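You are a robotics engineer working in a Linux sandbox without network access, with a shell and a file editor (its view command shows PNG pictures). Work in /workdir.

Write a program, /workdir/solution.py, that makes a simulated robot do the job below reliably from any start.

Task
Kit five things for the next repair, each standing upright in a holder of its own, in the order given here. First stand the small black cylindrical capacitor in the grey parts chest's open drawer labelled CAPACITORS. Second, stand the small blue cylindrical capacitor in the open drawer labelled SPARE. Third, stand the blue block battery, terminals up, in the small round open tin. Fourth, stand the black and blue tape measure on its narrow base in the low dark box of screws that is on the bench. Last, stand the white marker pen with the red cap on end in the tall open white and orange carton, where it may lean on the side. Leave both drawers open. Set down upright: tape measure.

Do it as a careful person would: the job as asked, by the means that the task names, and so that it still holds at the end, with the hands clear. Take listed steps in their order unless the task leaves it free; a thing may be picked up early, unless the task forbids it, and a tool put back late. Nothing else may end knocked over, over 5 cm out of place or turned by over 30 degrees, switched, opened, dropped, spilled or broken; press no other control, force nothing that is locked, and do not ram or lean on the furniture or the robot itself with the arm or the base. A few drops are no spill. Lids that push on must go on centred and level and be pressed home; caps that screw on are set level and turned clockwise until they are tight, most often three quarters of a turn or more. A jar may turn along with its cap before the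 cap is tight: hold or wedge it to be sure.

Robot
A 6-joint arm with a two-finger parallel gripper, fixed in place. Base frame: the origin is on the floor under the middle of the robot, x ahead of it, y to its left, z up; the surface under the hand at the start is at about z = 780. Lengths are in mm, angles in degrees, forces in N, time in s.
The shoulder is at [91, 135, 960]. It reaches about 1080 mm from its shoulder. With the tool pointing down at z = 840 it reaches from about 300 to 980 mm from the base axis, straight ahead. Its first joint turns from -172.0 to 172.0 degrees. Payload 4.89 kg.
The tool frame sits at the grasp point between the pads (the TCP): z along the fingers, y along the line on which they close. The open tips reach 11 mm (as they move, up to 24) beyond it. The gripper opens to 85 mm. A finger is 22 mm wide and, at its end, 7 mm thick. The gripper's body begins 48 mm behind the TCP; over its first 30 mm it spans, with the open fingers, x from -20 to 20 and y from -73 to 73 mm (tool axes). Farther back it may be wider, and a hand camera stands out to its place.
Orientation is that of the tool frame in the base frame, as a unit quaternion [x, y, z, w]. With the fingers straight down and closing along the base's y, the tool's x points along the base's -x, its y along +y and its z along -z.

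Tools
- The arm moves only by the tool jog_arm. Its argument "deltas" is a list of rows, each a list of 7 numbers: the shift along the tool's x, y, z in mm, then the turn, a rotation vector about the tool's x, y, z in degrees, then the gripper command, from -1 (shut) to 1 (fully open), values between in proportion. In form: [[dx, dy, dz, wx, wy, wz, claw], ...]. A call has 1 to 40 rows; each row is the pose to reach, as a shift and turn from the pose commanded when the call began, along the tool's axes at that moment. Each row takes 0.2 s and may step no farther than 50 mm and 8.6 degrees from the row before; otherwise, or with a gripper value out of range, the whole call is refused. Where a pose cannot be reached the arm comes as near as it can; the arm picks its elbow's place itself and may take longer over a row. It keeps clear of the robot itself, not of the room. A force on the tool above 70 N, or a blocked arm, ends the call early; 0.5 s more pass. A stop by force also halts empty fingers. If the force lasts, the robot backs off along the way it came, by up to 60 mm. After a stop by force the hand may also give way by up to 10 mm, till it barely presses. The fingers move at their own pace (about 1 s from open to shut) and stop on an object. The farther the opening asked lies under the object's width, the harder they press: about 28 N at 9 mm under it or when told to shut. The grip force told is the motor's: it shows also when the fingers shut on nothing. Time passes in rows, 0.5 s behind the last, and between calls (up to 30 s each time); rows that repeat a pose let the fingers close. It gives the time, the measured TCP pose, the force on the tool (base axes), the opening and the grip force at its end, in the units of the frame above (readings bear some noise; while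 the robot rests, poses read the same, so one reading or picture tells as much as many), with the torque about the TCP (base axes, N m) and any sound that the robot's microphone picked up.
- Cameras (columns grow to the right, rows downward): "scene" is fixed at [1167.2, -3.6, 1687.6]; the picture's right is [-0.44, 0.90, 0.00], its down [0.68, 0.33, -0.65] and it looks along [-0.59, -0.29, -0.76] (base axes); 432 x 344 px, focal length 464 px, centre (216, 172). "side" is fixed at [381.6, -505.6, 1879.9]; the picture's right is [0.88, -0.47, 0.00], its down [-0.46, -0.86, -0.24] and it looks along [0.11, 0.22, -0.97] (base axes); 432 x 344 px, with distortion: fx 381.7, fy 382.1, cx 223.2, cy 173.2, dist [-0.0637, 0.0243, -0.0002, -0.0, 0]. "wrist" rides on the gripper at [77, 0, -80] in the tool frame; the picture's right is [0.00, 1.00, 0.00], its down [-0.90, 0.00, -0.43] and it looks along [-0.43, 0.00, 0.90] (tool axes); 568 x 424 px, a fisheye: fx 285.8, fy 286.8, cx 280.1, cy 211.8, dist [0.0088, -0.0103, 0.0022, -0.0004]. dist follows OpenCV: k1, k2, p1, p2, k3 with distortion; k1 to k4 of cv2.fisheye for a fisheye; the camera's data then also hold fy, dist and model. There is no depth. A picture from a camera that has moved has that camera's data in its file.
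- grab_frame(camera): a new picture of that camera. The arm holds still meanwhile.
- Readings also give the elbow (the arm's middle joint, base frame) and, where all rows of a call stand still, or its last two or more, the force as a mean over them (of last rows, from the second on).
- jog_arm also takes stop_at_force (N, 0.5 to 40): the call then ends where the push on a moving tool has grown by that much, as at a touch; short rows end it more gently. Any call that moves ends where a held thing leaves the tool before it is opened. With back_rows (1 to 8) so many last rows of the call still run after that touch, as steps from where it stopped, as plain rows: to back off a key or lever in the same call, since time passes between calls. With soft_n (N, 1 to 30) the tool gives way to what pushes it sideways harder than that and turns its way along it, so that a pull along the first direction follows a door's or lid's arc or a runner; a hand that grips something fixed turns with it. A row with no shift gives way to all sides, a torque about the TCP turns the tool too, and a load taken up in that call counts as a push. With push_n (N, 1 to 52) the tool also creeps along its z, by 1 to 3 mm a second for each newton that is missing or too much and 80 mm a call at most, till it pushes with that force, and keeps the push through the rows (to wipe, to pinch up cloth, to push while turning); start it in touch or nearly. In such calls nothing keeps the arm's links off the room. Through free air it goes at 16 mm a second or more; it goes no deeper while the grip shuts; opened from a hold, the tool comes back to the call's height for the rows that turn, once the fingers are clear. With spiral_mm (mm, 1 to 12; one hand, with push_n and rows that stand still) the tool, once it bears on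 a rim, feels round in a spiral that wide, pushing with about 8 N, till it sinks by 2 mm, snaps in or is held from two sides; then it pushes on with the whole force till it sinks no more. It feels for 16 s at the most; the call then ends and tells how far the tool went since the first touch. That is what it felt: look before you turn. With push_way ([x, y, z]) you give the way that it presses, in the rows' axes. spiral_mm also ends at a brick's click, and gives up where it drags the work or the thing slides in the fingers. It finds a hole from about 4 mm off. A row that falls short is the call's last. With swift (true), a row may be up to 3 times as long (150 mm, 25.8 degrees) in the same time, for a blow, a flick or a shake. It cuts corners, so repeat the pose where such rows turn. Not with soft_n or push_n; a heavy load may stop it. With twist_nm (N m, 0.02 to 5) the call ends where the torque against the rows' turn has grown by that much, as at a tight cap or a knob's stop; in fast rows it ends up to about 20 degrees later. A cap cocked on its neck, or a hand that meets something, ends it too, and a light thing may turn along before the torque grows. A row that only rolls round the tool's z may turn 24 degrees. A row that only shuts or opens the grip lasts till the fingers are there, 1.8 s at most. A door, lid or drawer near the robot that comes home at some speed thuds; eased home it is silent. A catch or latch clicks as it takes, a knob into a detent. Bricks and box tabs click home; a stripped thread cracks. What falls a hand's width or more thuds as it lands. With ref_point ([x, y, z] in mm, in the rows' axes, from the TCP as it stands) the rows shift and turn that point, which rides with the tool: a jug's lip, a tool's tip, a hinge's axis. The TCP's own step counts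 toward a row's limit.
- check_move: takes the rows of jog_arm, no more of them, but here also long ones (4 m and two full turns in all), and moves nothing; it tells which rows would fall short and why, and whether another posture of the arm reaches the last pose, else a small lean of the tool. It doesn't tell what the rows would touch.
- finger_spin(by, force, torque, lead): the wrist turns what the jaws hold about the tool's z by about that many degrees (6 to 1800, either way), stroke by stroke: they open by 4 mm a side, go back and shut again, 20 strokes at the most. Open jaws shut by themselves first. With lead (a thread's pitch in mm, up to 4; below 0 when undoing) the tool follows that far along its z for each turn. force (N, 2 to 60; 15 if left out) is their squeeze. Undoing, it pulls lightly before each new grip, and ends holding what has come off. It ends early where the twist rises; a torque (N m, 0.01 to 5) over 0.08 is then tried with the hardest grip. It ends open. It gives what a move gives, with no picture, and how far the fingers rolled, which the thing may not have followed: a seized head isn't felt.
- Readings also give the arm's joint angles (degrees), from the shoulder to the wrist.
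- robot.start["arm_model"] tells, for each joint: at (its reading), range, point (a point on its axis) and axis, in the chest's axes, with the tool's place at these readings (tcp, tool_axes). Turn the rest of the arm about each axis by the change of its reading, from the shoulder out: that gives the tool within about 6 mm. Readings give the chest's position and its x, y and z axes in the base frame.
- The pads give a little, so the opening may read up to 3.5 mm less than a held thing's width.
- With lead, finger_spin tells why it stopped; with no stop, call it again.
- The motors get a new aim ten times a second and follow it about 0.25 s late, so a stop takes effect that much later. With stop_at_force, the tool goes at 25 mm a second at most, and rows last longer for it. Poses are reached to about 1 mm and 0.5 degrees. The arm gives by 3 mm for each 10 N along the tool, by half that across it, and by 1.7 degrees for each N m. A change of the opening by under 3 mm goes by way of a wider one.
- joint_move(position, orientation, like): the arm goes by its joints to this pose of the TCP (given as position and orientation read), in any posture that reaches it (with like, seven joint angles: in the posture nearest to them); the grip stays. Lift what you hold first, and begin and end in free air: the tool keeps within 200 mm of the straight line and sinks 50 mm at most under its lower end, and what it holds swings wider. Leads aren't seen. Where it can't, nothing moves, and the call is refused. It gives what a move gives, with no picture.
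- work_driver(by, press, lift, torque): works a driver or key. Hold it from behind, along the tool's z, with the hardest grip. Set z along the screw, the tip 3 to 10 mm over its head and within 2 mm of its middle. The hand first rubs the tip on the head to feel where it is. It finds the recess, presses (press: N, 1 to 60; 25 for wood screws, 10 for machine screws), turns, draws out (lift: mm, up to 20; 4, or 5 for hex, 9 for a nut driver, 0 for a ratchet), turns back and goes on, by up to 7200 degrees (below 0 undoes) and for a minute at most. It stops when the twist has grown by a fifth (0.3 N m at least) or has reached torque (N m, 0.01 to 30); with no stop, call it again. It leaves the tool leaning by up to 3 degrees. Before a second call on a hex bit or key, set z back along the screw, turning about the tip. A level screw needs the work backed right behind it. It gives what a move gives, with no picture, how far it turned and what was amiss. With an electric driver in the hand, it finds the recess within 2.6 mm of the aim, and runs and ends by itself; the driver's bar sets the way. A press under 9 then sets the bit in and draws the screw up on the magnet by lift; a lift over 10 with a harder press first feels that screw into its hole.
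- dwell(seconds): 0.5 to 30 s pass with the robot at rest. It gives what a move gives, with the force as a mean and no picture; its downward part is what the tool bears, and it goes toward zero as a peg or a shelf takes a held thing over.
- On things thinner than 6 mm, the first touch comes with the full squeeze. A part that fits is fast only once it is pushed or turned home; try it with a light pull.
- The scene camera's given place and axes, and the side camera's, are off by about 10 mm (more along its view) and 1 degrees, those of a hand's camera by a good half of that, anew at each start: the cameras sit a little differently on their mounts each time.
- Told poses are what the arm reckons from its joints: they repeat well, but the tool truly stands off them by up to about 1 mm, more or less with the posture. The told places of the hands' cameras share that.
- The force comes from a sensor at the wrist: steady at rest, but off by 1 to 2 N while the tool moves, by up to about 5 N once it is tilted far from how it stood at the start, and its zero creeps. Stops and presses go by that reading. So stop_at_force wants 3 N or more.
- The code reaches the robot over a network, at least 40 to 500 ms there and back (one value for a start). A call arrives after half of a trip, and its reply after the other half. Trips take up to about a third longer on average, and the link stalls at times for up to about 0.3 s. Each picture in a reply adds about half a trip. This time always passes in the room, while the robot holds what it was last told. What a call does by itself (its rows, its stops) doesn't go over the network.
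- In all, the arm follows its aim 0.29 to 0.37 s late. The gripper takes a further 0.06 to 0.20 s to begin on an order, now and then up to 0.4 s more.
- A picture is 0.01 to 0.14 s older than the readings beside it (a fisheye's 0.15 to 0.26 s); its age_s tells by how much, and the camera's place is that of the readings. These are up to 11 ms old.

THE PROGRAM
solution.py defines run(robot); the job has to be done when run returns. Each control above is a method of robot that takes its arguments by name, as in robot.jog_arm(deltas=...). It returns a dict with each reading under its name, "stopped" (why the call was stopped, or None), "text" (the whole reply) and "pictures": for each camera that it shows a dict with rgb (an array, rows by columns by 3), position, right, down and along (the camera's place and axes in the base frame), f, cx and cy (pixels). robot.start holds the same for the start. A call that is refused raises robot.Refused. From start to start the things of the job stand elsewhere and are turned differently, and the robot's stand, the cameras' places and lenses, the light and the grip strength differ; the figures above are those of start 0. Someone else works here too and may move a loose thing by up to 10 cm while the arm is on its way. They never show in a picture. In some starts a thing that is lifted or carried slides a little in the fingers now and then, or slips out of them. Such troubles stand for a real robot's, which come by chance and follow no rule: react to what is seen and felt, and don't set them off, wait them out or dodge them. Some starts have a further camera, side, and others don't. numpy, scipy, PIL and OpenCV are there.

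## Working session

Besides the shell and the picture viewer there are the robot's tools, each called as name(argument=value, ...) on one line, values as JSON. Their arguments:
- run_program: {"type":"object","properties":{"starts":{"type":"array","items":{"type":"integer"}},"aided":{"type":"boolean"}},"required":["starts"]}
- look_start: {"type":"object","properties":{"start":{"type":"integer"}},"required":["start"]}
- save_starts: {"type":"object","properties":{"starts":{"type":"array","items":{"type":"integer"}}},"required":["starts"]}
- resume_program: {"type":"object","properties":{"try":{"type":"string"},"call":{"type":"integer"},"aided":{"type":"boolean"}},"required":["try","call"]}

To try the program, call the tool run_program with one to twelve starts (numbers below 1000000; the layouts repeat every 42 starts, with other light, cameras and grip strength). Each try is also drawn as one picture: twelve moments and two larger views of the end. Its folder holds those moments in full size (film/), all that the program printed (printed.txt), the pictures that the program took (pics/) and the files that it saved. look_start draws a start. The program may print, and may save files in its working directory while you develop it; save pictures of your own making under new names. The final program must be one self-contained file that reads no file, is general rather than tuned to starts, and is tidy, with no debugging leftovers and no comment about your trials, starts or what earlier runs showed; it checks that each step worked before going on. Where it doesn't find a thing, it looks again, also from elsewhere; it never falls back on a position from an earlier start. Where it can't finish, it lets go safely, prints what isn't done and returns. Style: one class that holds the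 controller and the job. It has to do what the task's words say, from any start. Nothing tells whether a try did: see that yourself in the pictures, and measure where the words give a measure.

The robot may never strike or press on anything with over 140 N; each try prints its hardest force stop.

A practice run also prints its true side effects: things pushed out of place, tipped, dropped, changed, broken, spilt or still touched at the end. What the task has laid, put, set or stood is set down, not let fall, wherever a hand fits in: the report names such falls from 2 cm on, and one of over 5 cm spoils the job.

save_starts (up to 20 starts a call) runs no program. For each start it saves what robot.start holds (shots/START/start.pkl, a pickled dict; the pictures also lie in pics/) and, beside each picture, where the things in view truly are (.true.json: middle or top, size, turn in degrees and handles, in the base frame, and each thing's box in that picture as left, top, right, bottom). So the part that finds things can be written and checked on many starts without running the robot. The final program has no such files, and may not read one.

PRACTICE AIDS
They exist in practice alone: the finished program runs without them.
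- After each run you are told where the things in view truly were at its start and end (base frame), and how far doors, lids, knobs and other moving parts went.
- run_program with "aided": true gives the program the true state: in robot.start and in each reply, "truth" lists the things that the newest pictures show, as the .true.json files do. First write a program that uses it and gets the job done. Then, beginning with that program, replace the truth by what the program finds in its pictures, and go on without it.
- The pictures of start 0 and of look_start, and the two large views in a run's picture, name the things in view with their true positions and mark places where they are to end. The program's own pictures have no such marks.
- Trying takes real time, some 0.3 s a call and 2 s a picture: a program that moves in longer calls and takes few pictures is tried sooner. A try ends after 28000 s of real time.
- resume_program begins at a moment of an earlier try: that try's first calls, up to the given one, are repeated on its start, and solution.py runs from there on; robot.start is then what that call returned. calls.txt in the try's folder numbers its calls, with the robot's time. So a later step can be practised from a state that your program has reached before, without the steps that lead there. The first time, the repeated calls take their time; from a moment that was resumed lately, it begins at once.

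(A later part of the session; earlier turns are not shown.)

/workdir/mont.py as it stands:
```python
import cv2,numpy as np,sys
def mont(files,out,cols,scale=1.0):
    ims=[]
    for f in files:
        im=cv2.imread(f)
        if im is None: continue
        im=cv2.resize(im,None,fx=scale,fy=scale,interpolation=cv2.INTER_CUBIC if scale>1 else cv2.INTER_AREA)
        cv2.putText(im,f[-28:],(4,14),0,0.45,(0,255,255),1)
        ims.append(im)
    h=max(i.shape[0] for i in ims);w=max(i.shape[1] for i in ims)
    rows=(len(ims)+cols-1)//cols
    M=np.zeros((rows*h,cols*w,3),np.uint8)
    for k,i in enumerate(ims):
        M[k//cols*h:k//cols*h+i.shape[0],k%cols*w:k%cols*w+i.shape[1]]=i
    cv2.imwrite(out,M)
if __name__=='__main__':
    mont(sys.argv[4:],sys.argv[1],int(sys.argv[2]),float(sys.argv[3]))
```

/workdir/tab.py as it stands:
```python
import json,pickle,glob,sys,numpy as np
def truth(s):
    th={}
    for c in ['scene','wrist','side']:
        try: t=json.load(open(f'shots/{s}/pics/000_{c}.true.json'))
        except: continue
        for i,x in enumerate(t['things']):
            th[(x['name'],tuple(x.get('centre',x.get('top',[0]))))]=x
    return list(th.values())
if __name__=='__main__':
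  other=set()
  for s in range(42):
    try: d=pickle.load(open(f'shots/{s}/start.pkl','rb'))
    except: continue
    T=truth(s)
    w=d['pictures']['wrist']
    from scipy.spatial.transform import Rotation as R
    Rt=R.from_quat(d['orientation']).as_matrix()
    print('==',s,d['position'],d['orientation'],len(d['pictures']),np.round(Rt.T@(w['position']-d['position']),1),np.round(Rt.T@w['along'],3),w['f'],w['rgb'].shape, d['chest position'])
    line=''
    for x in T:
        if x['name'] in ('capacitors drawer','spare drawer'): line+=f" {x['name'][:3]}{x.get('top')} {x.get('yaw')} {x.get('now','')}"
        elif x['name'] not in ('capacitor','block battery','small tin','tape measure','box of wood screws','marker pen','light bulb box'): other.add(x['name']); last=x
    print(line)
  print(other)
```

```bash
cd /workdir; cat > lay.py <<'E'
from tab import truth
import numpy as np,cv2,pickle
U=np.array([1,1])/2**.5;V=np.array([1,-1])/2**.5
M=np.full((8*260,5*560,3),255,np.uint8)
mins={}
allp={}
for s in range(40):
    T=truth(s)
    cd=[x for x in T if x['name']=='capacitors drawer' and 'top' in x][0]
    o=np.array(cd['top'][:2])
    oy,ox=s//5*260,s%5*560
    def px(p): 
        q=np.array(p[:2])-o
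        return (int(ox+ (q@U+350)*0.5), int(oy+ (-(q@V)-330)*0.5+20))
    cv2.putText(M,f'{s} u{o@U:.0f} v{o@V:.0f}',(ox+5,oy+15),0,0.5,(0,0,0),1)
    cv2.rectangle(M,(ox,oy),(ox+560,oy+260),(0,0,0),1)
    polys=[]
    for x in T:
        if x['name'] in ('capacitor','block battery','small tin','tape measure','box of wood screws','marker pen','light bulb box'):
            a=np.radians(x['yaw']);e=np.array([np.cos(a),np.sin(a)]);f=np.array([-e[1],e[0]])
            c=np.array(x['centre'][:2]);sx,sy=x['size'][:2]
            if x['name'] in('capacitor','small tin'):
                P=[c+sx/2*np.array([np.cos(t),np.sin(t)]) for t in np.linspace(0,6.28,24)]
            else: P=[c+e*sx/2*i+f*sy/2*j for i,j in((1,1),(1,-1),(-1,-1),(-1,1))]
            polys.append((x['name'],np.array(P)))
            col={'capacitor':(0,0,0),'block battery':(255,0,0),'small tin':(100,100,100),'tape measure':(255,100,100),'box of wood screws':(0,100,0),'marker pen':(0,0,255),'light bulb box':(0,150,255)}[x['name']]
            cv2.fillPoly(M,[np.array([px(p) for p in P])],col)
            q=c-o
            allp.setdefault(x['name'],[]).append((q@U,q@V,*x['size'],x['tilt'],*x['foot_top_z'],np.hypot(*c)))
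    assert len(polys)==8,(s,len(polys))
    for i,(n,P) in enumerate(polys):
        for j,(m,Q) in enumerate(polys):
            if i<j:
                d=min(min(-cv2.pointPolygonTest(Q.astype(np.float32),tuple(map(float,p)),True) for p in P),min(-cv2.pointPolygonTest(P.astype(np.float32),tuple(map(float,p)),True) for p in Q))
                if d<40: print(s,n,m,round(d))
    cv2.circle(M,px([0,0]),5,(0,0,0),-1)
for n,a in allp.items():
    a=np.array(a);print(n,a.min(0).round(),a.max(0).round())
cv2.imwrite('v/a.png',cv2.resize(M,None,fx=.7,fy=.7,interpolation=cv2.INTER_AREA))
E
python3 lay.py
```

```text
0 capacitor capacitor 17
3 capacitor box of wood screws 31
3 small tin tape measure 25
4 capacitor small tin 31
4 block battery box of wood screws 21
5 capacitor tape measure 39
5 capacitor block battery 32
5 small tin box of wood screws 33
6 block battery box of wood screws 35
7 capacitor capacitor 17
7 block battery box of wood screws 26
8 capacitor small tin 32
8 capacitor box of wood screws 38
8 block battery tape measure 27
8 tape measure light bulb box 37
9 block battery box of wood screws 32
10 small tin box of wood screws 39
10 tape measure light bulb box 39
10 box of wood screws light bulb box 17
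11 block battery box of wood screws 34
11 box of wood screws light bulb box 31
12 tape measure box of wood screws 40
14 capacitor box of wood screws 21
14 block battery tape measure 32
17 block battery small tin 29
18 block battery box of wood screws 29
18 tape measure box of wood screws 24
19 capacitor box of wood screws 28
20 capacitor block battery 28
20 block battery box of wood screws 36
21 capacitor small tin 27
22 marker pen light bulb box 37
23 capacitor small tin 29
23 tape measure box of wood screws 25
24 capacitor small tin 26
24 box of wood screws light bulb box 23
25 block battery tape measure 38
25 box of wood screws light bulb box 37
26 capacitor tape measure 28
26 capacitor box of wood screws 33
26 block battery light bulb box 25
27 capacitor box of wood screws 35
27 block battery tape measure 40
27 marker pen light bulb box 32
28 box of wood screws light bulb box 22
29 capacitor tape measure 21
29 capacitor box of wood screws 33
30 small tin box of wood screws 31
32 capacitor tape measure 31
33 capacitor small tin 33
34 capacitor small tin 26
34 capacitor block battery 40
34 block battery light bulb box 34
34 tape measure box of wood screws 34
35 tape measure light bulb box 32
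37 capacitor block battery 21
38 small tin light bulb box 39
38 box of wood screws light bulb box 35
39 block battery tape measure 25
capacitor [-214. -520.   16.   16.   36.    0.  780.  816.  374.] [ 240. -250.   16.   16.   36.    0.  780.  816.  728.]
block battery [-141. -512.   26.   18.   48.    0.  780.  828.  375.] [ 303. -247.   26.   18.   48.    0.  780.  828.  742.]
small tin [-213. -508.   48.   48.   38.    0.  780.  818.  364.] [ 124. -240.   48.   48.   38.    0.  780.  819.  732.]
tape measure [ -32. -513.   72.   32.   67.    0.  780.  847.  399.] [ 450. -265.   72.   32.   67.    1.  780.  847.  731.]
box of wood screws [-126. -491.  112.   72.   52.    0.  780.  832.  396.] [ 263. -255.  112.   72.   52.    0.  780.  832.  746.]
marker pen [ 185. -517.  135.   20.   18.    0.  780.  798.  567.] [ 595. -270.  135.   20.   18.    0.  780.  798.  895.]
light bulb box [  -4. -489.   62.   62.  118.    0.  780.  898.  514.] [ 450. -267.   62.   62.  118.    0.  780.  898.  868.]
```

View /workdir/v/a.png

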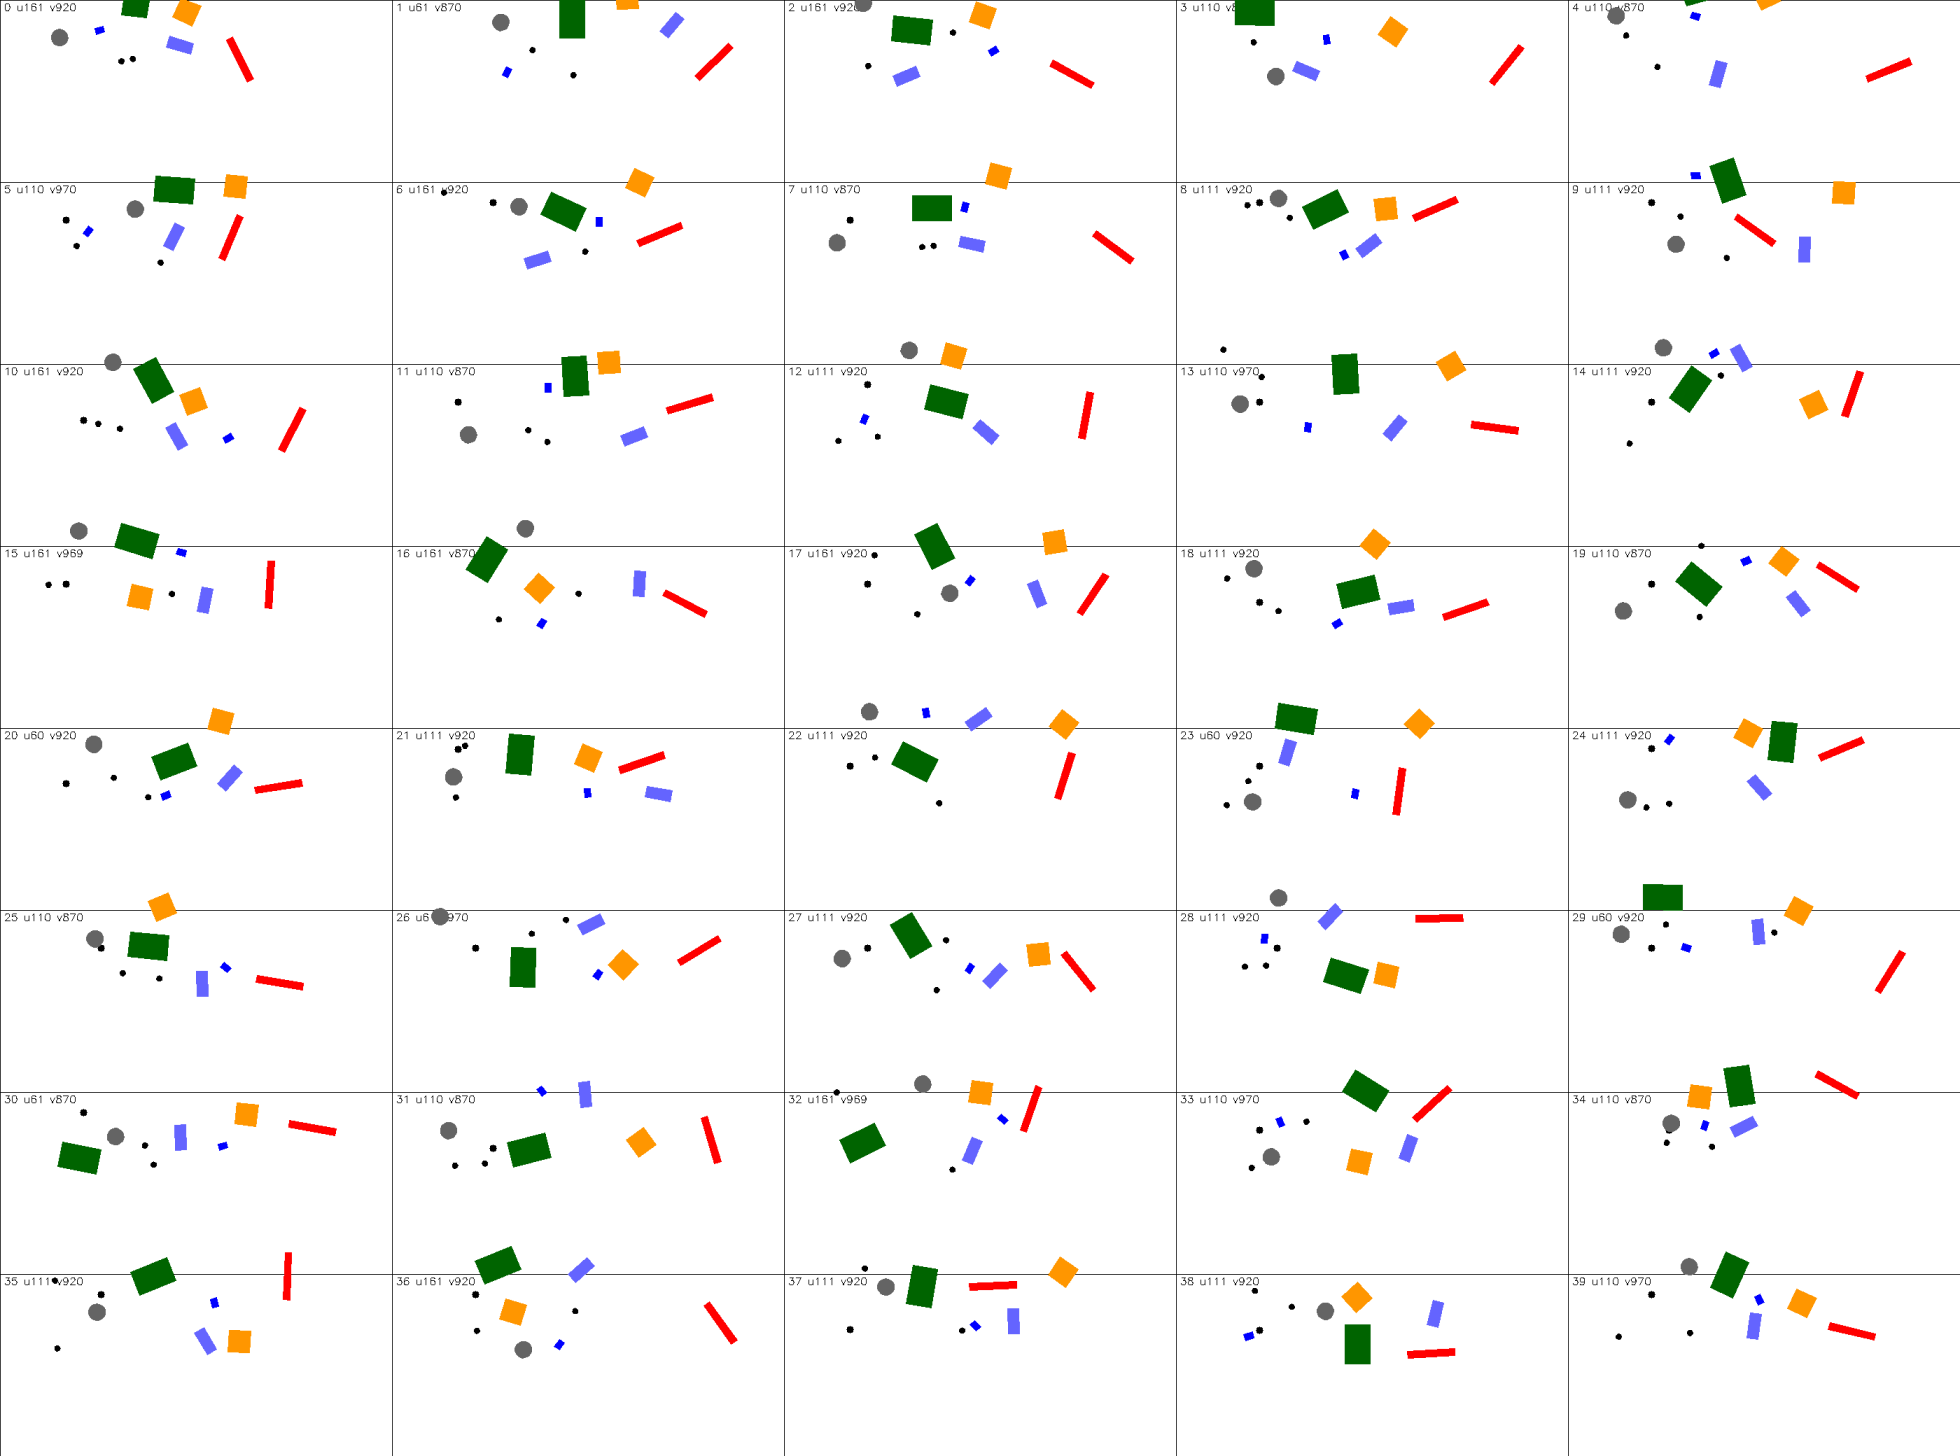

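```bash
cd /workdir; cat > solution.py <<'E'
import numpy as np, pickle, time
from scipy.spatial.transform import Rotation as R
def down(yaw, tilt=0):
    # camera looks toward heading yaw
    return R.from_euler('z',yaw,degrees=True)*R.from_quat([0,1,0,0])*R.from_euler('y',tilt,degrees=True)
def run(robot):
    log=[robot.start]
    st={'r':robot.start}
    def go(p,rot,g=1):
        r=st['r'];p0=np.array(r['position']);R0=R.from_quat(r['orientation'])
        d=R0.inv().apply(np.array(p)-p0);w=(R0.inv()*rot).as_rotvec(degrees=True)
        n=int(max(1,np.ceil(np.linalg.norm(d)/45),np.ceil(np.linalg.norm(w)/8)))
        rows=[[*(d*k/n),*(w*k/n),g] for k in range(1,n+1)]+[[*d,*w,g]]
        t=time.time()
        r=robot.jog_arm(deltas=[[float(x) for x in a] for a in rows]);st['r']=r
        print('go',np.round(p),n,time.time()-t,list(r['pictures']),r['stopped']);print(r['text'])
        return r
    def pic():
        t=time.time()
        r=robot.grab_frame(camera='wrist');print('pic',time.time()-t,r['text'],list(r));log.append({**st['r'],**r})
    T={}
    for x in robot.start['truth']['things'] if isinstance(robot.start['truth'],dict) else robot.start['truth']:
        T.setdefault(x['name'],[]).append(x)
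    U=np.array([1,1,0])/2**.5;V=np.array([1,-1,0])/2**.5;Z=np.array([0,0,1])
    for u,v,z,yaw in [(450,480,1100,-45),(200,480,1100,-45),(0,480,1100,-45),(200,520,1050,15),(200,520,1050,-105)]:
        go(u*U+v*V+z*Z,down(yaw));pic()
    for n in ['capacitors drawer','spare drawer']:
        c=np.array(T[n][0]['top'])
        go(c-120*V+130*Z,down(-45));pic()
        go(c+130*Z,down(-45));pic()
    for n in ['capacitor','block battery','small tin','tape measure','box of wood screws','marker pen','light bulb box']:
        for x in T[n]:
            c=np.array(x['centre']);c[2]=935
            go(c,down(-45));pic()
    go(c+50*Z,down(-45),0);pic()
    go(c+50*Z,down(-45),-0.6);pic()
    go(c+50*Z,down(-45),-1);pic()
    print(robot.check_move(deltas=[[0,0,-100,0,0,0,1],[-600,0,-100,0,0,0,1]]))
    pickle.dump(log,open('log.pkl','wb'))
E
```

```text
(no output)
```

run_program(starts=[0], aided=true)

```text
start 0: the program ran to its end; ended at 44 s after 41 calls; force stops 0; side effects: none; picture: runs/003_start0/film.png
truly, at the start (base frame, mm): capacitor middle [433.0, -210.0, 798.0], turned -118.0 degrees; capacitors drawer top [764.0, -537.0, 900.0], turned -135.0 degrees; capacitor middle [461.0, -192.0, 798.0], turned 45.0 degrees; spare drawer top [629.0, -672.0, 900.0], turned -135.0 degrees; block battery middle [452.0, -317.0, 804.0], turned -149.0 degrees; small tin middle [356.0, -383.0, 799.0], turned -104.0 degrees; tape measure middle [584.0, -124.0, 813.0], turned -118.0 degrees; box of wood screws middle [593.0, -310.0, 806.0], turned -38.0 degrees; marker pen middle [676.0, 26.0, 789.0], turned 108.0 degrees; light bulb box middle [665.0, -179.0, 839.0], turned 69.0 degrees; wooden stand middle [1882.0, 661.0, 415.0], turned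 -76.0 degrees
truly, at the end (base frame, mm): capacitor middle [433.0, -210.0, 798.0], turned -118.0 degrees; capacitors drawer top [764.0, -537.0, 900.0], turned -135.0 degrees; capacitor middle [461.0, -192.0, 798.0], turned 45.0 degrees; spare drawer top [629.0, -672.0, 900.0], turned -135.0 degrees; block battery middle [452.0, -317.0, 804.0], turned -149.0 degrees; small tin middle [356.0, -383.0, 799.0], turned -104.0 degrees; tape measure middle [584.0, -124.0, 813.0], turned -118.0 degrees; box of wood screws middle [593.0, -310.0, 806.0], turned -38.0 degrees; marker pen middle [676.0, 26.0, 789.0], turned 108.0 degrees; light bulb box middle [665.0, -179.0, 839.0], turned 69.0 degrees; iron cord middle [843.0, -292.0, 788.0]; air gun hose middle [898.0, -200.0, 811.0]; charging plug middle [687.0, -401.0, 784.0], turned 150.0 degrees; mobile phone middle [647.0, -470.0, 784.0], turned 150.0 degrees; alcohol spray bottle trigger middle [954.0, -388.0, 960.0], turned to -0.0 degrees (shut 0.0, open 20.0); iron heat knob middle [1021.0, -254.0, 848.0], turned to 0.0 degrees (shut 0.0, open 270.0)
truly, parts that move: right bench drawer slides from 0 (shut) to 300 (open) mm: 0 at the start, 0 to 0 on the way, 0 at the end; capacitors drawer slides from 0 (shut) to 105 (open) mm: 105 at the start, 105 to 105 on the way, 105 at the end; spare drawer slides from 0 (shut) to 105 (open) mm: 105 at the start, 105 to 105 on the way, 105 at the end; cells drawer slides from 0 (shut) to 105 (open) mm: 0 at the start, 0 to 0 on the way, 0 at the end; alcohol spray bottle trigger turns from 0 (shut) to 20 (open) degrees: -0 at the start, -0 to -0 on the way, -0 at the end; fuses drawer slides from 0 (shut) to 105 (open) mm: 0 at the start, 0 to 0 on the way, 0 at the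 end; resistors drawer slides from 0 (shut) to 105 (open) mm: 0 at the start, 0 to 0 on the way, 0 at the end; diodes drawer slides from 0 (shut) to 105 (open) mm: 0 at the start, 0 to 0 on the way, 0 at the end
he last pose from here)', 'truth': [{'name': 'capacitor', 'centre': [433.0, -210.0, 798.0], 'size': [16.0, 16.0, 36.0], 'yaw': -118.0, 'tilt': 0, 'foot_top_z': [780.0, 816.0]}, {'name': 'capacitors drawer', 'top': [764.0, -537.0, 900.0], 'size': [76.0, 96.0], 'yaw': -135.0}, {'name': 'capacitor', 'centre': [461.0, -192.0, 798.0], 'size': [16.0, 16.0, 36.0], 'yaw': 45.0, 'tilt': 0, 'foot_top_z': [780.0, 816.0]}, {'name': 'spare drawer', 'top': [629.0, -672.0, 900.0], 'size': [76.0, 96.0], 'yaw': -135.0}, {'name': 'block battery', 'centre': [452.0, -317.0, 804.0], 'size': [26.0, 18.0, 48.0], 'yaw': -149.0, 'tilt': 0, 'foot_top_z': [780.0, 828.0]}, {'name': 'small tin', 'centre': [356.0, -383.0, 799.0], 'size': [48.0, 48.0, 38.0], 'yaw': -104.0, 'tilt': 0, 'foot_top_z': [780.0, 818.0]}, {'name': 'tape measure', 'centre': [584.0, -124.0, 813.0], 'size': [72.0, 32.0, 67.0], 'yaw': -118.0, 'tilt': 1, 'foot_top_z': [780.0, 847.0]}, {'name': 'box of wood screws', 'centre': [593.0, -310.0, 806.0], 'size': [112.0, 72.0, 52.0], 'yaw': -38.0, 'tilt': 0, 'foot_top_z': [780.0, 832.0]}, {'name': 'marker pen', 'centre': [676.0, 26.0, 789.0], 'size': [135.0, 20.0, 18.0], 'yaw': 108.0, 'tilt': 0, 'foot_top_z': [780.0, 798.0]}, {'name': 'light bulb box', 'centre': [665.0, -179.0, 839.0], 'size': [62.0, 62.0, 118.0], 'yaw': 69.0, 'tilt': 0, 'foot_top_z': [780.0, 898.0]}, {'name': 'iron cord', 'centre': [843.0, -292.0, 788.0], 'corners': [[1017.0, -263.0, 808.0], [898.0, -194.0, 782.0], [714.0, -303.0, 783.0], [831.0, -406.0, 824.0]], 'top_z': 825.0}, {'name': 'air gun hose', 'centre':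 [898.0, -200.0, 811.0], 'corners': [[972.0, -300.0, 896.0], [1066.0, -153.0, 808.0], [867.0, -131.0, 782.0], [798.0, -260.0, 791.0]], 'top_z': 896.0}, {'name': 'charging plug', 'centre': [687.0, -401.0, 784.0], 'size': [11.0, 6.0, 26.0], 'yaw': 150.0, 'tilt': 90, 'foot_top_z': [781.0, 788.0]}, {'name': 'mobile phone', 'centre': [647.0, -470.0, 784.0], 'size': [70.0, 9.0, 145.0], 'yaw': 150.0, 'tilt': 90, 'foot_top_z': [780.0, 789.0]}, {'name': 'alcohol spray bottle trigger', 'centre': [954.0, -388.0, 960.0], 'handles': [[949.0, -383.0, 955.0]], 'moves': 'turns', 'axis': [-0.71, -0.71, 0.0], 'pivot': [957.0, -391.0, 983.0], 'now': -0.0, 'shut_open': [0.0, 20.0]}, {'name': 'iron heat knob', 'centre': [1021.0, -254.0, 848.0], 'handles': [[1019.0, -252.0, 848.0]], 'moves': 'turns', 'axis': [0.91, -0.41, 0.0], 'pivot': [1032.0, -258.0, 848.0], 'now': 0.0, 'shut_open': [0.0, 270.0]}], 'pictures': {}}
```

```bash
cd /workdir; ls -la runs/003_start0 runs/003_start0/pics | head -70; cut -c1-300 runs/003_start0/printed.txt | head -60; tail -n 1 runs/003_start0/printed.txt | cut -c1-900; head -5 runs/003_start0/calls.txt
```

```text
runs/003_start0:
total 16952
drwxr-xr-x 4 agent agent     4096 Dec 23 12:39 .
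drwxr-xr-x 3 agent agent     4096 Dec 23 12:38 ..
-rw-r--r-- 1 agent agent      784 Jan  1  1970 calls.txt
drwxr-xr-x 2 agent agent     4096 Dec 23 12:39 film
-rw-r--r-- 1 agent agent  1177132 Jan  1  1970 film.png
-rw-r--r-- 1 agent agent 16138020 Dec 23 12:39 log.pkl
drwxr-xr-x 2 agent agent     4096 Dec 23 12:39 pics
-rw-r--r-- 1 agent agent    14321 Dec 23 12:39 printed.txt
-rw-r--r-- 1 agent agent     2029 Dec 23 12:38 solution.py

runs/003_start0/pics:
total 7424
drwxr-xr-x 2 agent agent   4096 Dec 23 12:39 .
drwxr-xr-x 4 agent agent   4096 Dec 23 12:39 ..
-rw-r--r-- 1 agent agent    191 Jan  1  1970 000_scene.json
-rw-r--r-- 1 agent agent 227046 Jan  1  1970 000_scene.png
-rw-r--r-- 1 agent agent    274 Jan  1  1970 000_side.json
-rw-r--r-- 1 agent agent 214203 Jan  1  1970 000_side.png
-rw-r--r-- 1 agent agent    268 Jan  1  1970 000_wrist.json
-rw-r--r-- 1 agent agent 357138 Jan  1  1970 000_wrist.png
-rw-r--r-- 1 agent agent    272 Jan  1  1970 002_wrist.json
-rw-r--r-- 1 agent agent 337834 Jan  1  1970 002_wrist.png
-rw-r--r-- 1 agent agent    273 Jan  1  1970 004_wrist.json
-rw-r--r-- 1 agent agent 333136 Jan  1  1970 004_wrist.png
-rw-r--r-- 1 agent agent    276 Jan  1  1970 007_wrist.json
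-rw-r--r-- 1 agent agent 331247 Jan  1  1970 007_wrist.png
-rw-r--r-- 1 agent agent    272 Jan  1  1970 009_wrist.json
-rw-r--r-- 1 agent agent 352103 Jan  1  1970 009_wrist.png
-rw-r--r-- 1 agent agent    278 Jan  1  1970 012_wrist.json
-rw-r--r-- 1 agent agent 346877 Jan  1  1970 012_wrist.png
-rw-r--r-- 1 agent agent    274 Jan  1  1970 014_wrist.json
-rw-r--r-- 1 agent agent 341561 Jan  1  1970 014_wrist.png
-rw-r--r-- 1 agent agent    272 Jan  1  1970 016_wrist.json
-rw-r--r-- 1 agent agent 341406 Jan  1  1970 016_wrist.png
-rw-r--r-- 1 agent agent    274 Jan  1  1970 019_wrist.json
-rw-r--r-- 1 agent agent 330269 Jan  1  1970 019_wrist.png
-rw-r--r-- 1 agent agent    276 Jan  1  1970 021_wrist.json
-rw-r--r-- 1 agent agent 320076 Jan  1  1970 021_wrist.png
-rw-r--r-- 1 agent agent    272 Jan  1  1970 024_wrist.json
-rw-r--r-- 1 agent agent 326822 Jan  1  1970 024_wrist.png
-rw-r--r-- 1 agent agent    274 Jan  1  1970 026_wrist.json
-rw-r--r-- 1 agent agent 325479 Jan  1  1970 026_wrist.png
-rw-r--r-- 1 agent agent    275 Jan  1  1970 028_wrist.json
-rw-r--r-- 1 agent agent 322294 Jan  1  1970 028_wrist.png
-rw-r--r-- 1 agent agent    273 Jan  1  1970 030_wrist.json
-rw-r--r-- 1 agent agent 320007 Jan  1  1970 030_wrist.png
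-rw-r--r-- 1 agent agent    273 Jan  1  1970 033_wrist.json
-rw-r--r-- 1 agent agent 327147 Jan  1  1970 033_wrist.png
-rw-r--r-- 1 agent agent    273 Jan  1  1970 035_wrist.json
-rw-r--r-- 1 agent agent 337473 Jan  1  1970 035_wrist.png
-rw-r--r-- 1 agent agent    272 Jan  1  1970 037_wrist.json
-rw-r--r-- 1 agent agent 321781 Jan  1  1970 037_wrist.png
-rw-r--r-- 1 agent agent    274 Jan  1  1970 040_wrist.json
-rw-r--r-- 1 agent agent 332754 Jan  1  1970 040_wrist.png
-rw-r--r-- 1 agent agent    276 Jan  1  1970 042_wrist.json
-rw-r--r-- 1 agent agent 335973 Jan  1  1970 042_wrist.png
-rw-r--r-- 1 agent agent    276 Jan  1  1970 044_wrist.json
-rw-r--r-- 1 agent agent 333762 Jan  1  1970 044_wrist.png
-rw-r--r-- 1 agent agent    276 Jan  1  1970 046_wrist.json
-rw-r--r-- 1 agent agent 332145 Jan  1  1970 046_wrist.png
go [ 658.  -21. 1100.] 6 1.4459638595581055 [] None
time_s: 2.1
position: [657.7, -21.4, 1099.5]
orientation: [0.383, 0.924, -0.001, 0.002]
ft_force: [-0.4, 0.3, 0.7]
wrist_torque: [-0.05, -0.05, -0.01]
opening: 85.2
grasp_force: 0.1
joint angles: [-15.0, 12.5, 0.0, 82.5, 95.0, 90.1, 30.0]
elbow: [150.1, -17.1, 1375.0]
joints allow a turn about the tool's z of: [140.0, -200.0]
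chest position: [-0.2, -0.3, 959.9]
chest axes: [[1.0, 0.0, 0.0], [0.0, 1.0, 0.0], [0.0, 0.0, 1.0]]
pic 1.6902129650115967 taken ['stopped', 'text', 'taken', 'truth', 'pictures']
go [ 481. -198. 1100.] 6 1.3055078983306885 [] None
time_s: 4.4
position: [480.7, -197.4, 1099.8]
orientation: [0.382, 0.924, 0.002, -0.003]
ft_force: [0.1, 0.2, 0.4]
wrist_torque: [-0.02, 0.06, -0.02]
opening: 85.2
grasp_force: 0.3
joint angles: [-41.9, -5.9, 0.0, 101.7, 95.5, 89.9, 2.9]
elbow: [32.0, 33.8, 1382.8]
joints allow a turn about the tool's z of: [170.0, -170.0]
chest position: [-0.2, -0.3, 959.9]
chest axes: [[1.0, -0.0001, 0.0], [0.0001, 1.0, 0.0], [0.0, 0.0, 1.0]]
pic 1.4118564128875732 taken ['stopped', 'text', 'taken', 'truth', 'pictures']
go [ 339. -339. 1100.] 5 1.2370679378509521 [] None
time_s: 6.5
position: [339.3, -340.0, 1100.2]
orientation: [0.381, 0.925, -0.001, 0.0]
ft_force: [0.4, 0.3, 0.5]
wrist_torque: [-0.05, 0.09, -0.01]
opening: 85.2
grasp_force: 0.1
joint angles: [-68.3, -9.7, 0.0, 105.1, 95.5, 90.1, -23.4]
elbow: [40.1, 68.9, 1379.0]
joints allow a turn about the tool's z of: [190.0, -150.0]
chest position: [-0.2, -0.3, 959.9]
chest axes: [[1.0, -0.0001, 0.0], [0.0001, 1.0, 0.0], [0.0, 0.0, 1.0]]
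pic 1.5733990669250488 taken ['stopped', 'text', 'taken', 'truth', 'pictures']
go [ 509. -226. 1050.] 8 1.5781710147857666 [] None
time_s: 9.2
position: [510.2, -226.8, 1050.4]
orientation: [-0.129, 0.992, -0.002, 0.001]
ft_force: [0.4, -0.1, -0.1]
wrist_torque: [0.01, 0.09, -0.01]
opening: 85.2
grasp_force: 0.0
joint angles: [-42.1, 0.6, 0.0, 103.1, 103.9, 90.0, -56.9]
elbow: [68.0, 2.3, 1384.8]
joints allow a turn about the tool's z of: [230.0, -110.0]
chest position: [-0.2, -0.3, 959.9]
chest axes: [[1.0, 0.0, 0.0], [0.0, 1.0, 0.0], [0.0, 0.0, 1.0]]
pic 1.4093124866485596 taken ['stopped', 'text', 'taken', 'truth', 'pictures']
go [ 509. -226. 1050.] 15 2.39227557182312 [] None
time_s: 13.2
position: [508.9, -226.5, 1049.9]
orientation: [0.795, 0.607, 0.001, 0.0]
{'stopped': None, 'text': 'would fall short: row 2 (row 2: joint 3 at its end (1 is at the shoulder); short by 369.0 mm and 0.0 degrees; no clear posture reaches the last pose from here)', 'would fall short': 'row 2 (row 2: joint 3 at its end (1 is at the shoulder); short by 369.0 mm and 0.0 degrees; no clear posture reaches the last pose from here)', 'truth': [{'name': 'capacitor', 'centre': [433.0, -210.0, 798.0], 'size': [16.0, 16.0, 36.0], 'yaw': -118.0, 'tilt': 0, 'foot_top_z': [780.0, 816.0]}, {'name': 'capacitors drawer', 'top': [764.0, -537.0, 900.0], 'size': [76.0, 96.0], 'yaw': -135.0}, {'name': 'capacitor', 'centre': [461.0, -192.0, 798.0], 'size': [16.0, 16.0, 36.0], 'yaw': 45.0, 'tilt': 0, 'foot_top_z': [780.0, 816.0]}, {'name': 'spare drawer', 'top': [629.0, -672.0, 900.0], 'size': [76.0, 96.0], 'yaw': -135.0}, {'name': 'block battery', 'centre': [452.0, -317.0, 804.0], 'si
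1 2.1 s jog_arm
2 2.2 s grab_frame
3 4.4 s jog_arm
4 4.5 s grab_frame
5 6.5 s jog_arm
```

View /workdir/runs/003_start0/film.png

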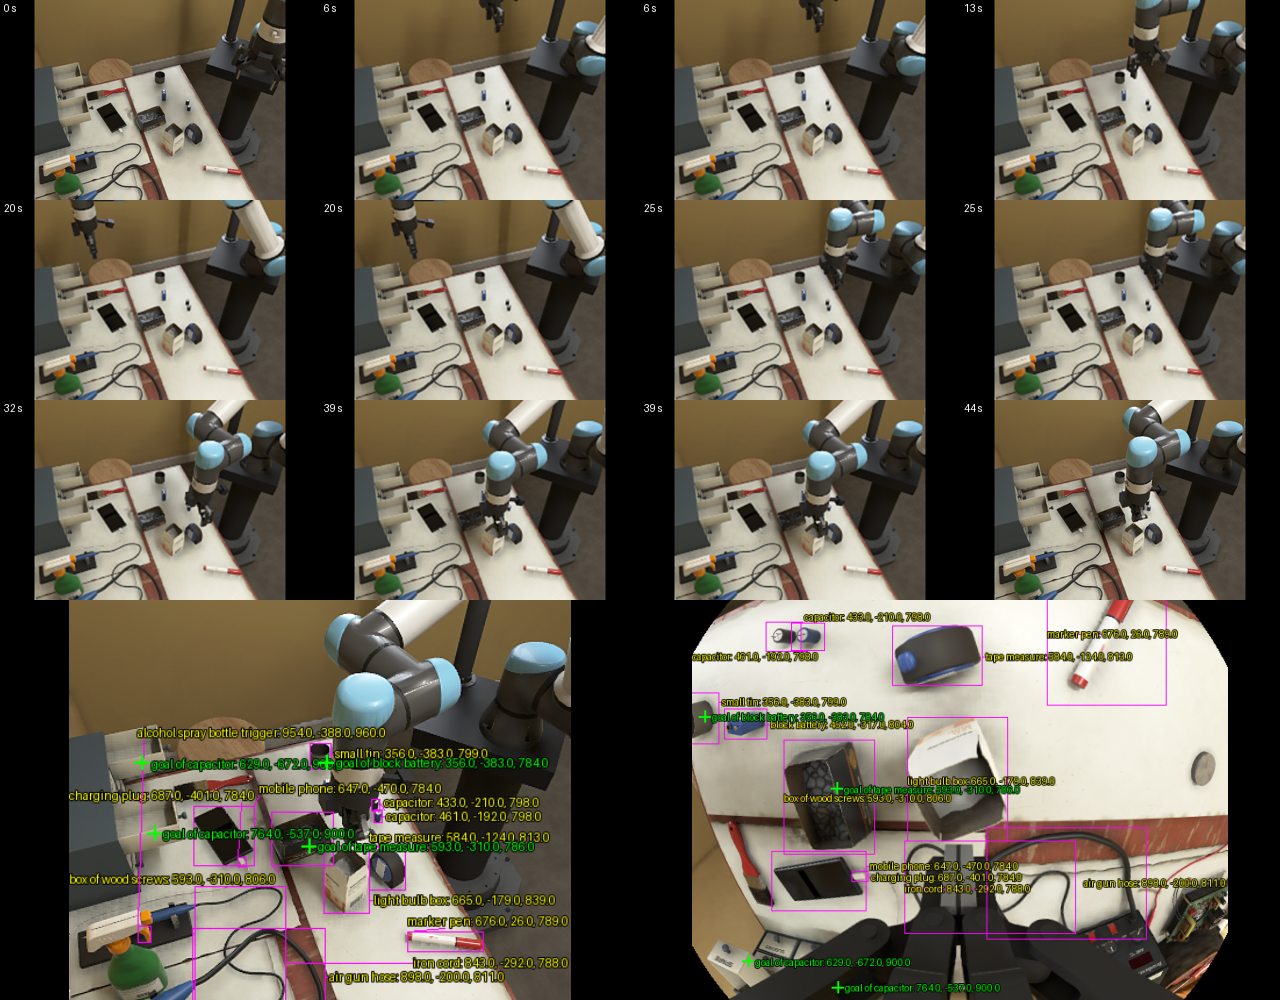

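```bash
cd /workdir; P=runs/003_start0/pics; python3 mont.py v/a.png 3 1 $P/{002,004,007,009,012,014,016,019,021}_wrist.png; python3 mont.py v/b.png 3 1 $P/{024,026,028,030,033,035,037,040,044}_wrist.png
```

```text
(no output)
```

View /workdir/v/a.png

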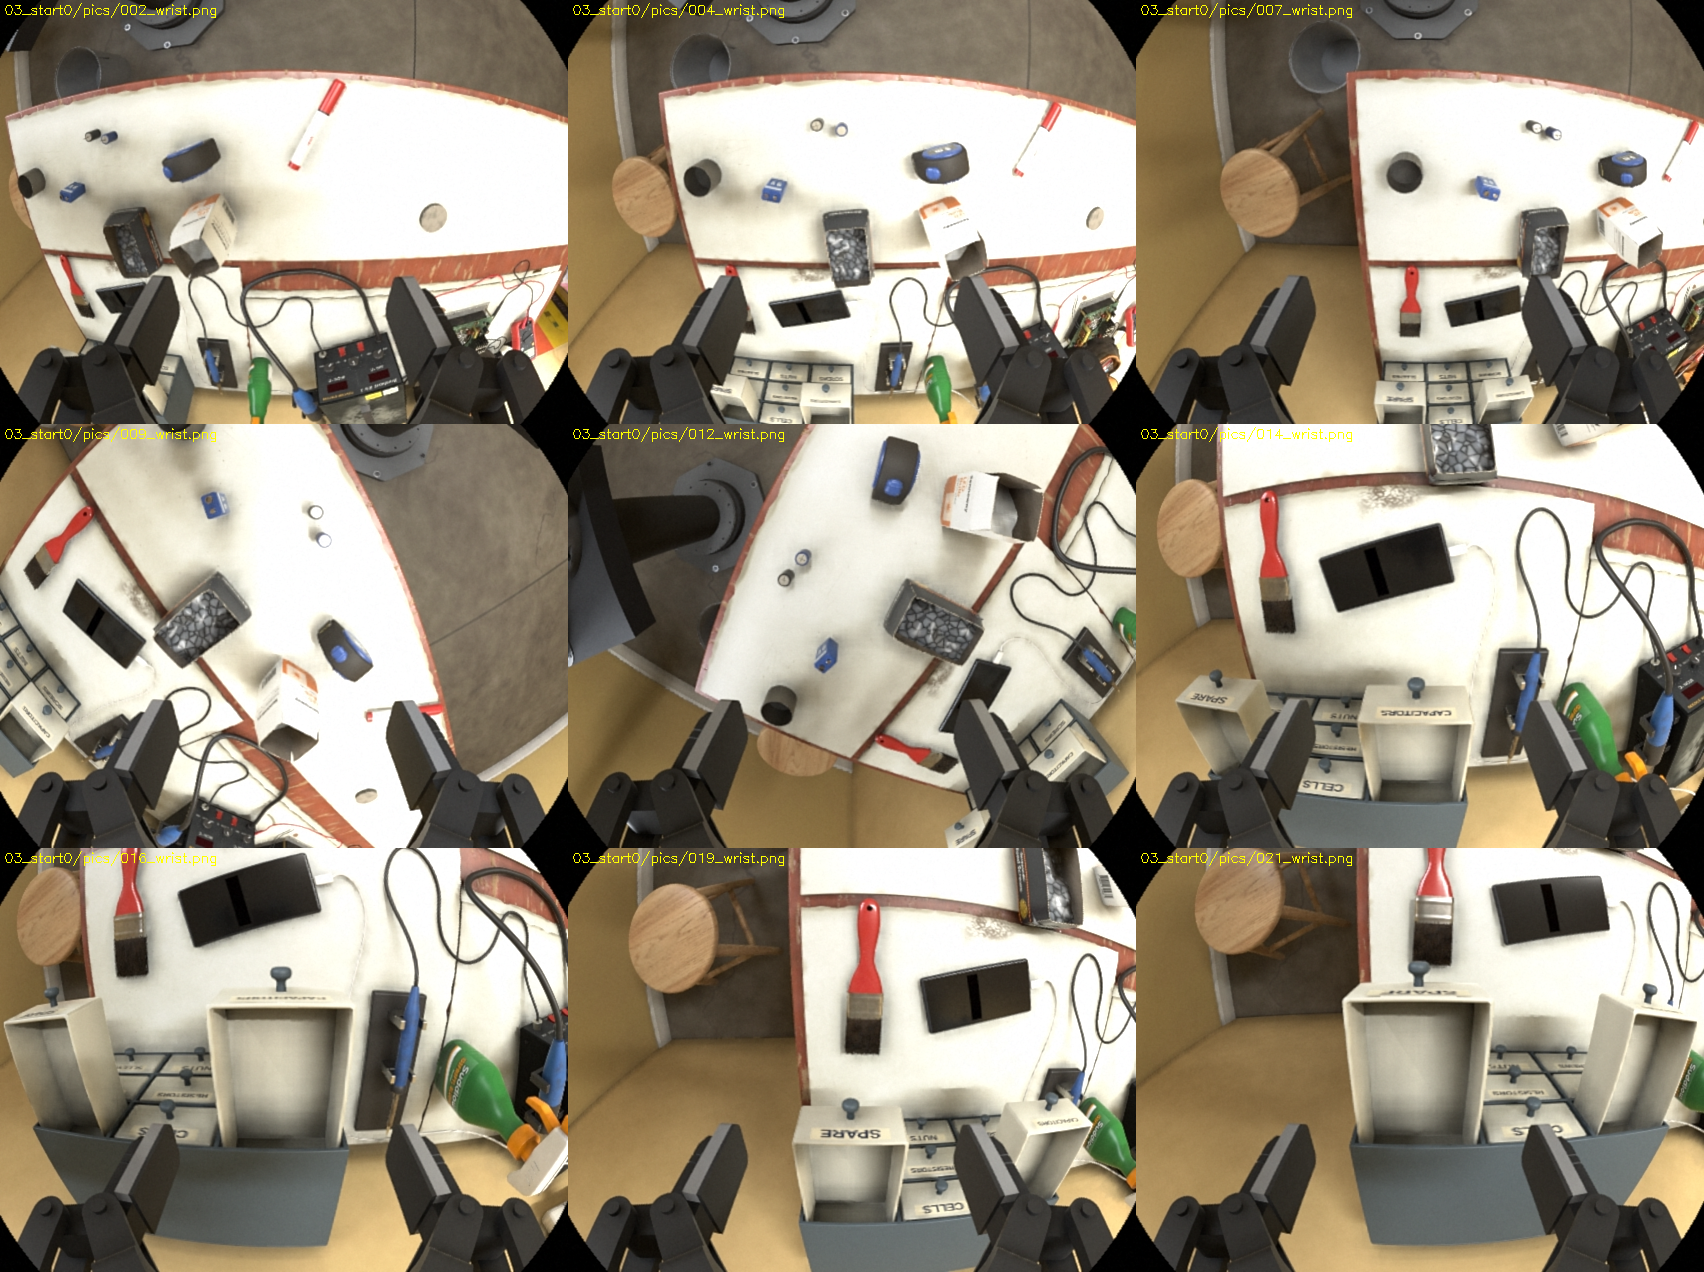

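View /workdir/v/b.png

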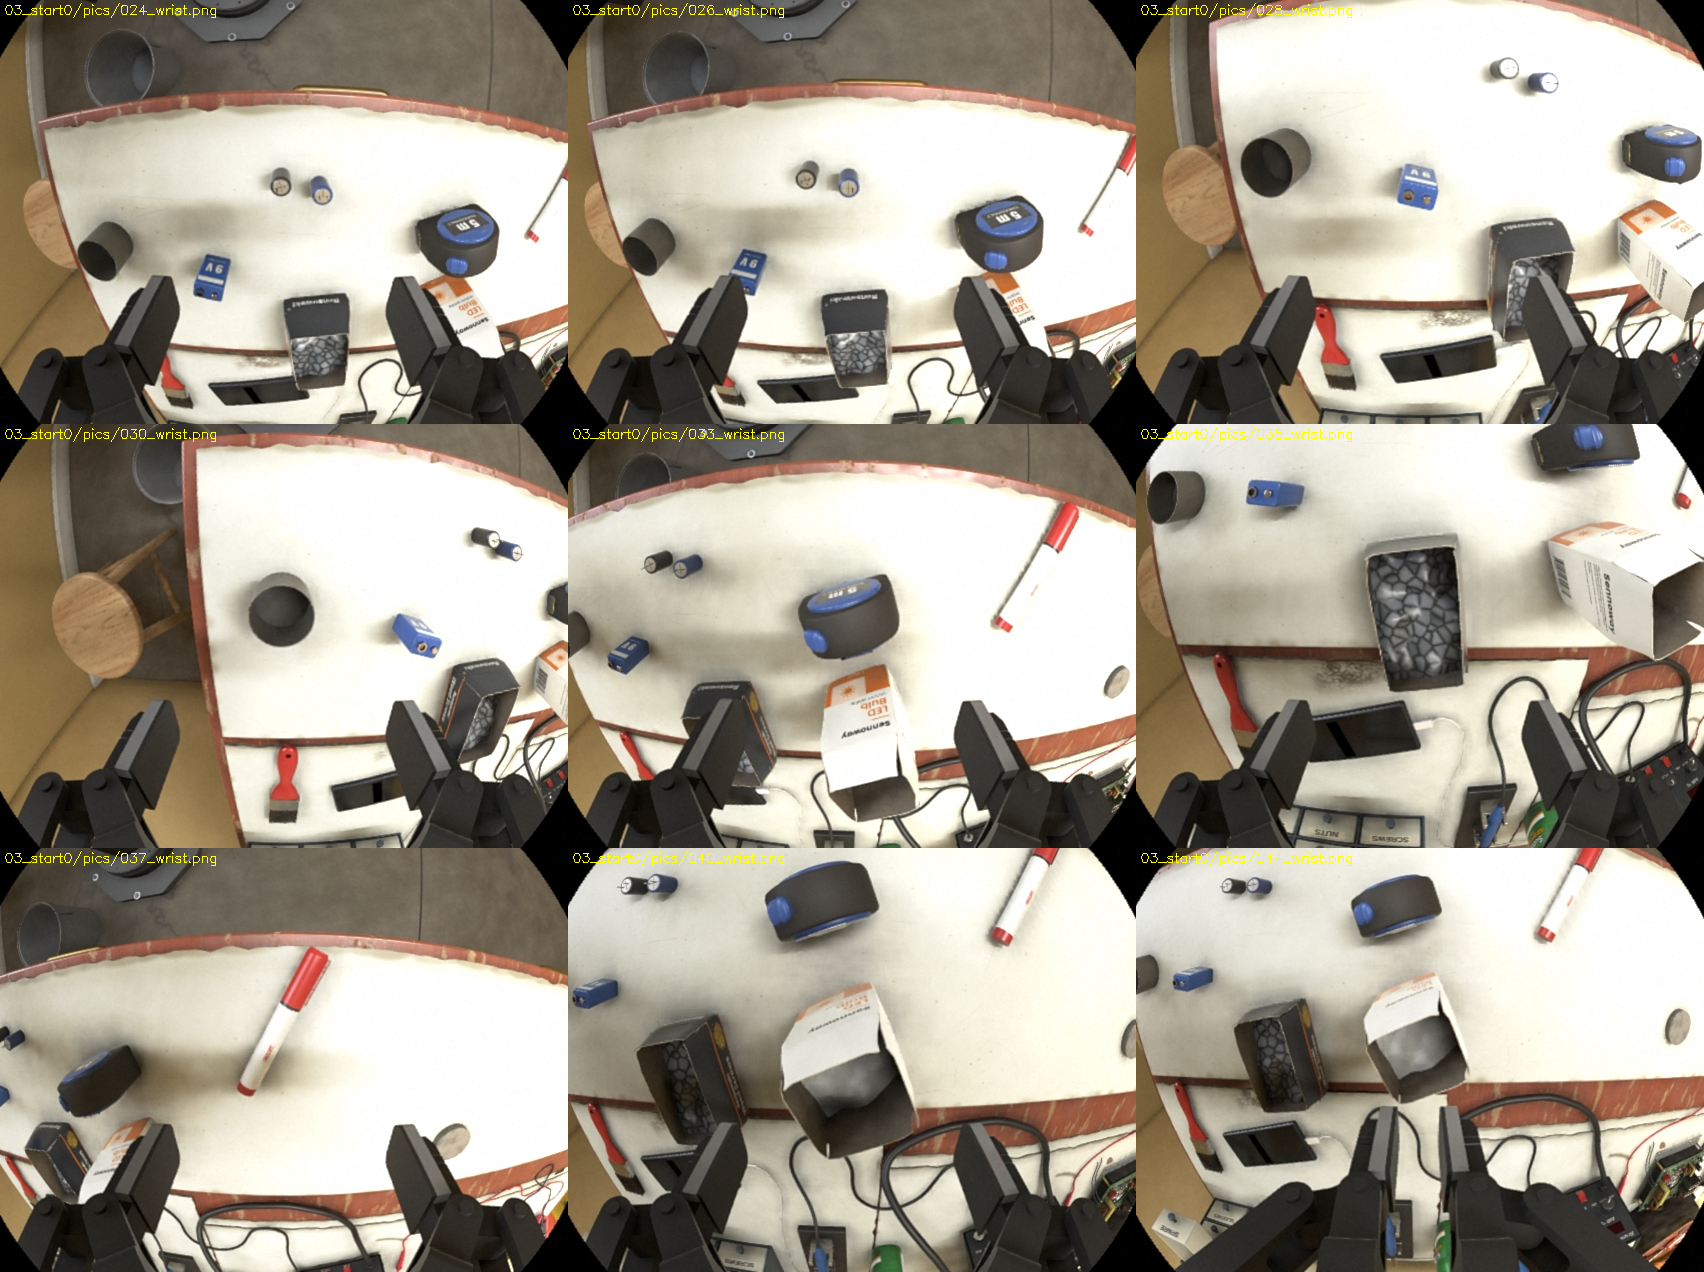

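```bash
cd /workdir; cat > crop.py <<'E'
import cv2,numpy as np,sys
def crops(L,out,cols,size=420):
    ims=[]
    for f,x,y,r in L:
        im=cv2.imread(f) if isinstance(f,str) else f
        im=cv2.copyMakeBorder(im,r,r,r,r,0)
        c=im[y:y+2*r,x:x+2*r]
        ims.append(cv2.resize(c,(size,size),interpolation=cv2.INTER_CUBIC))
    while len(ims)%cols: ims.append(np.zeros_like(ims[0]))
    cv2.imwrite(out,np.vstack([np.hstack(ims[i:i+cols]) for i in range(0,len(ims),cols)]))
E
python3 -c "
from crop import *
P='runs/003_start0/pics/%03d_wrist.png'
crops([(P%24,300,185,45),(P%30,495,122,40),(P%40,80,38,45),(P%30,418,212,45),(P%30,282,188,55),(P%33,280,192,65),(P%35,280,190,95),(P%40,280,220,100),(P%44,280,190,80),(P%37,283,175,85),(P%16,280,215,110),(P%24,458,240,55)],'v/a.png',4)"
```

```text
(no output)
```

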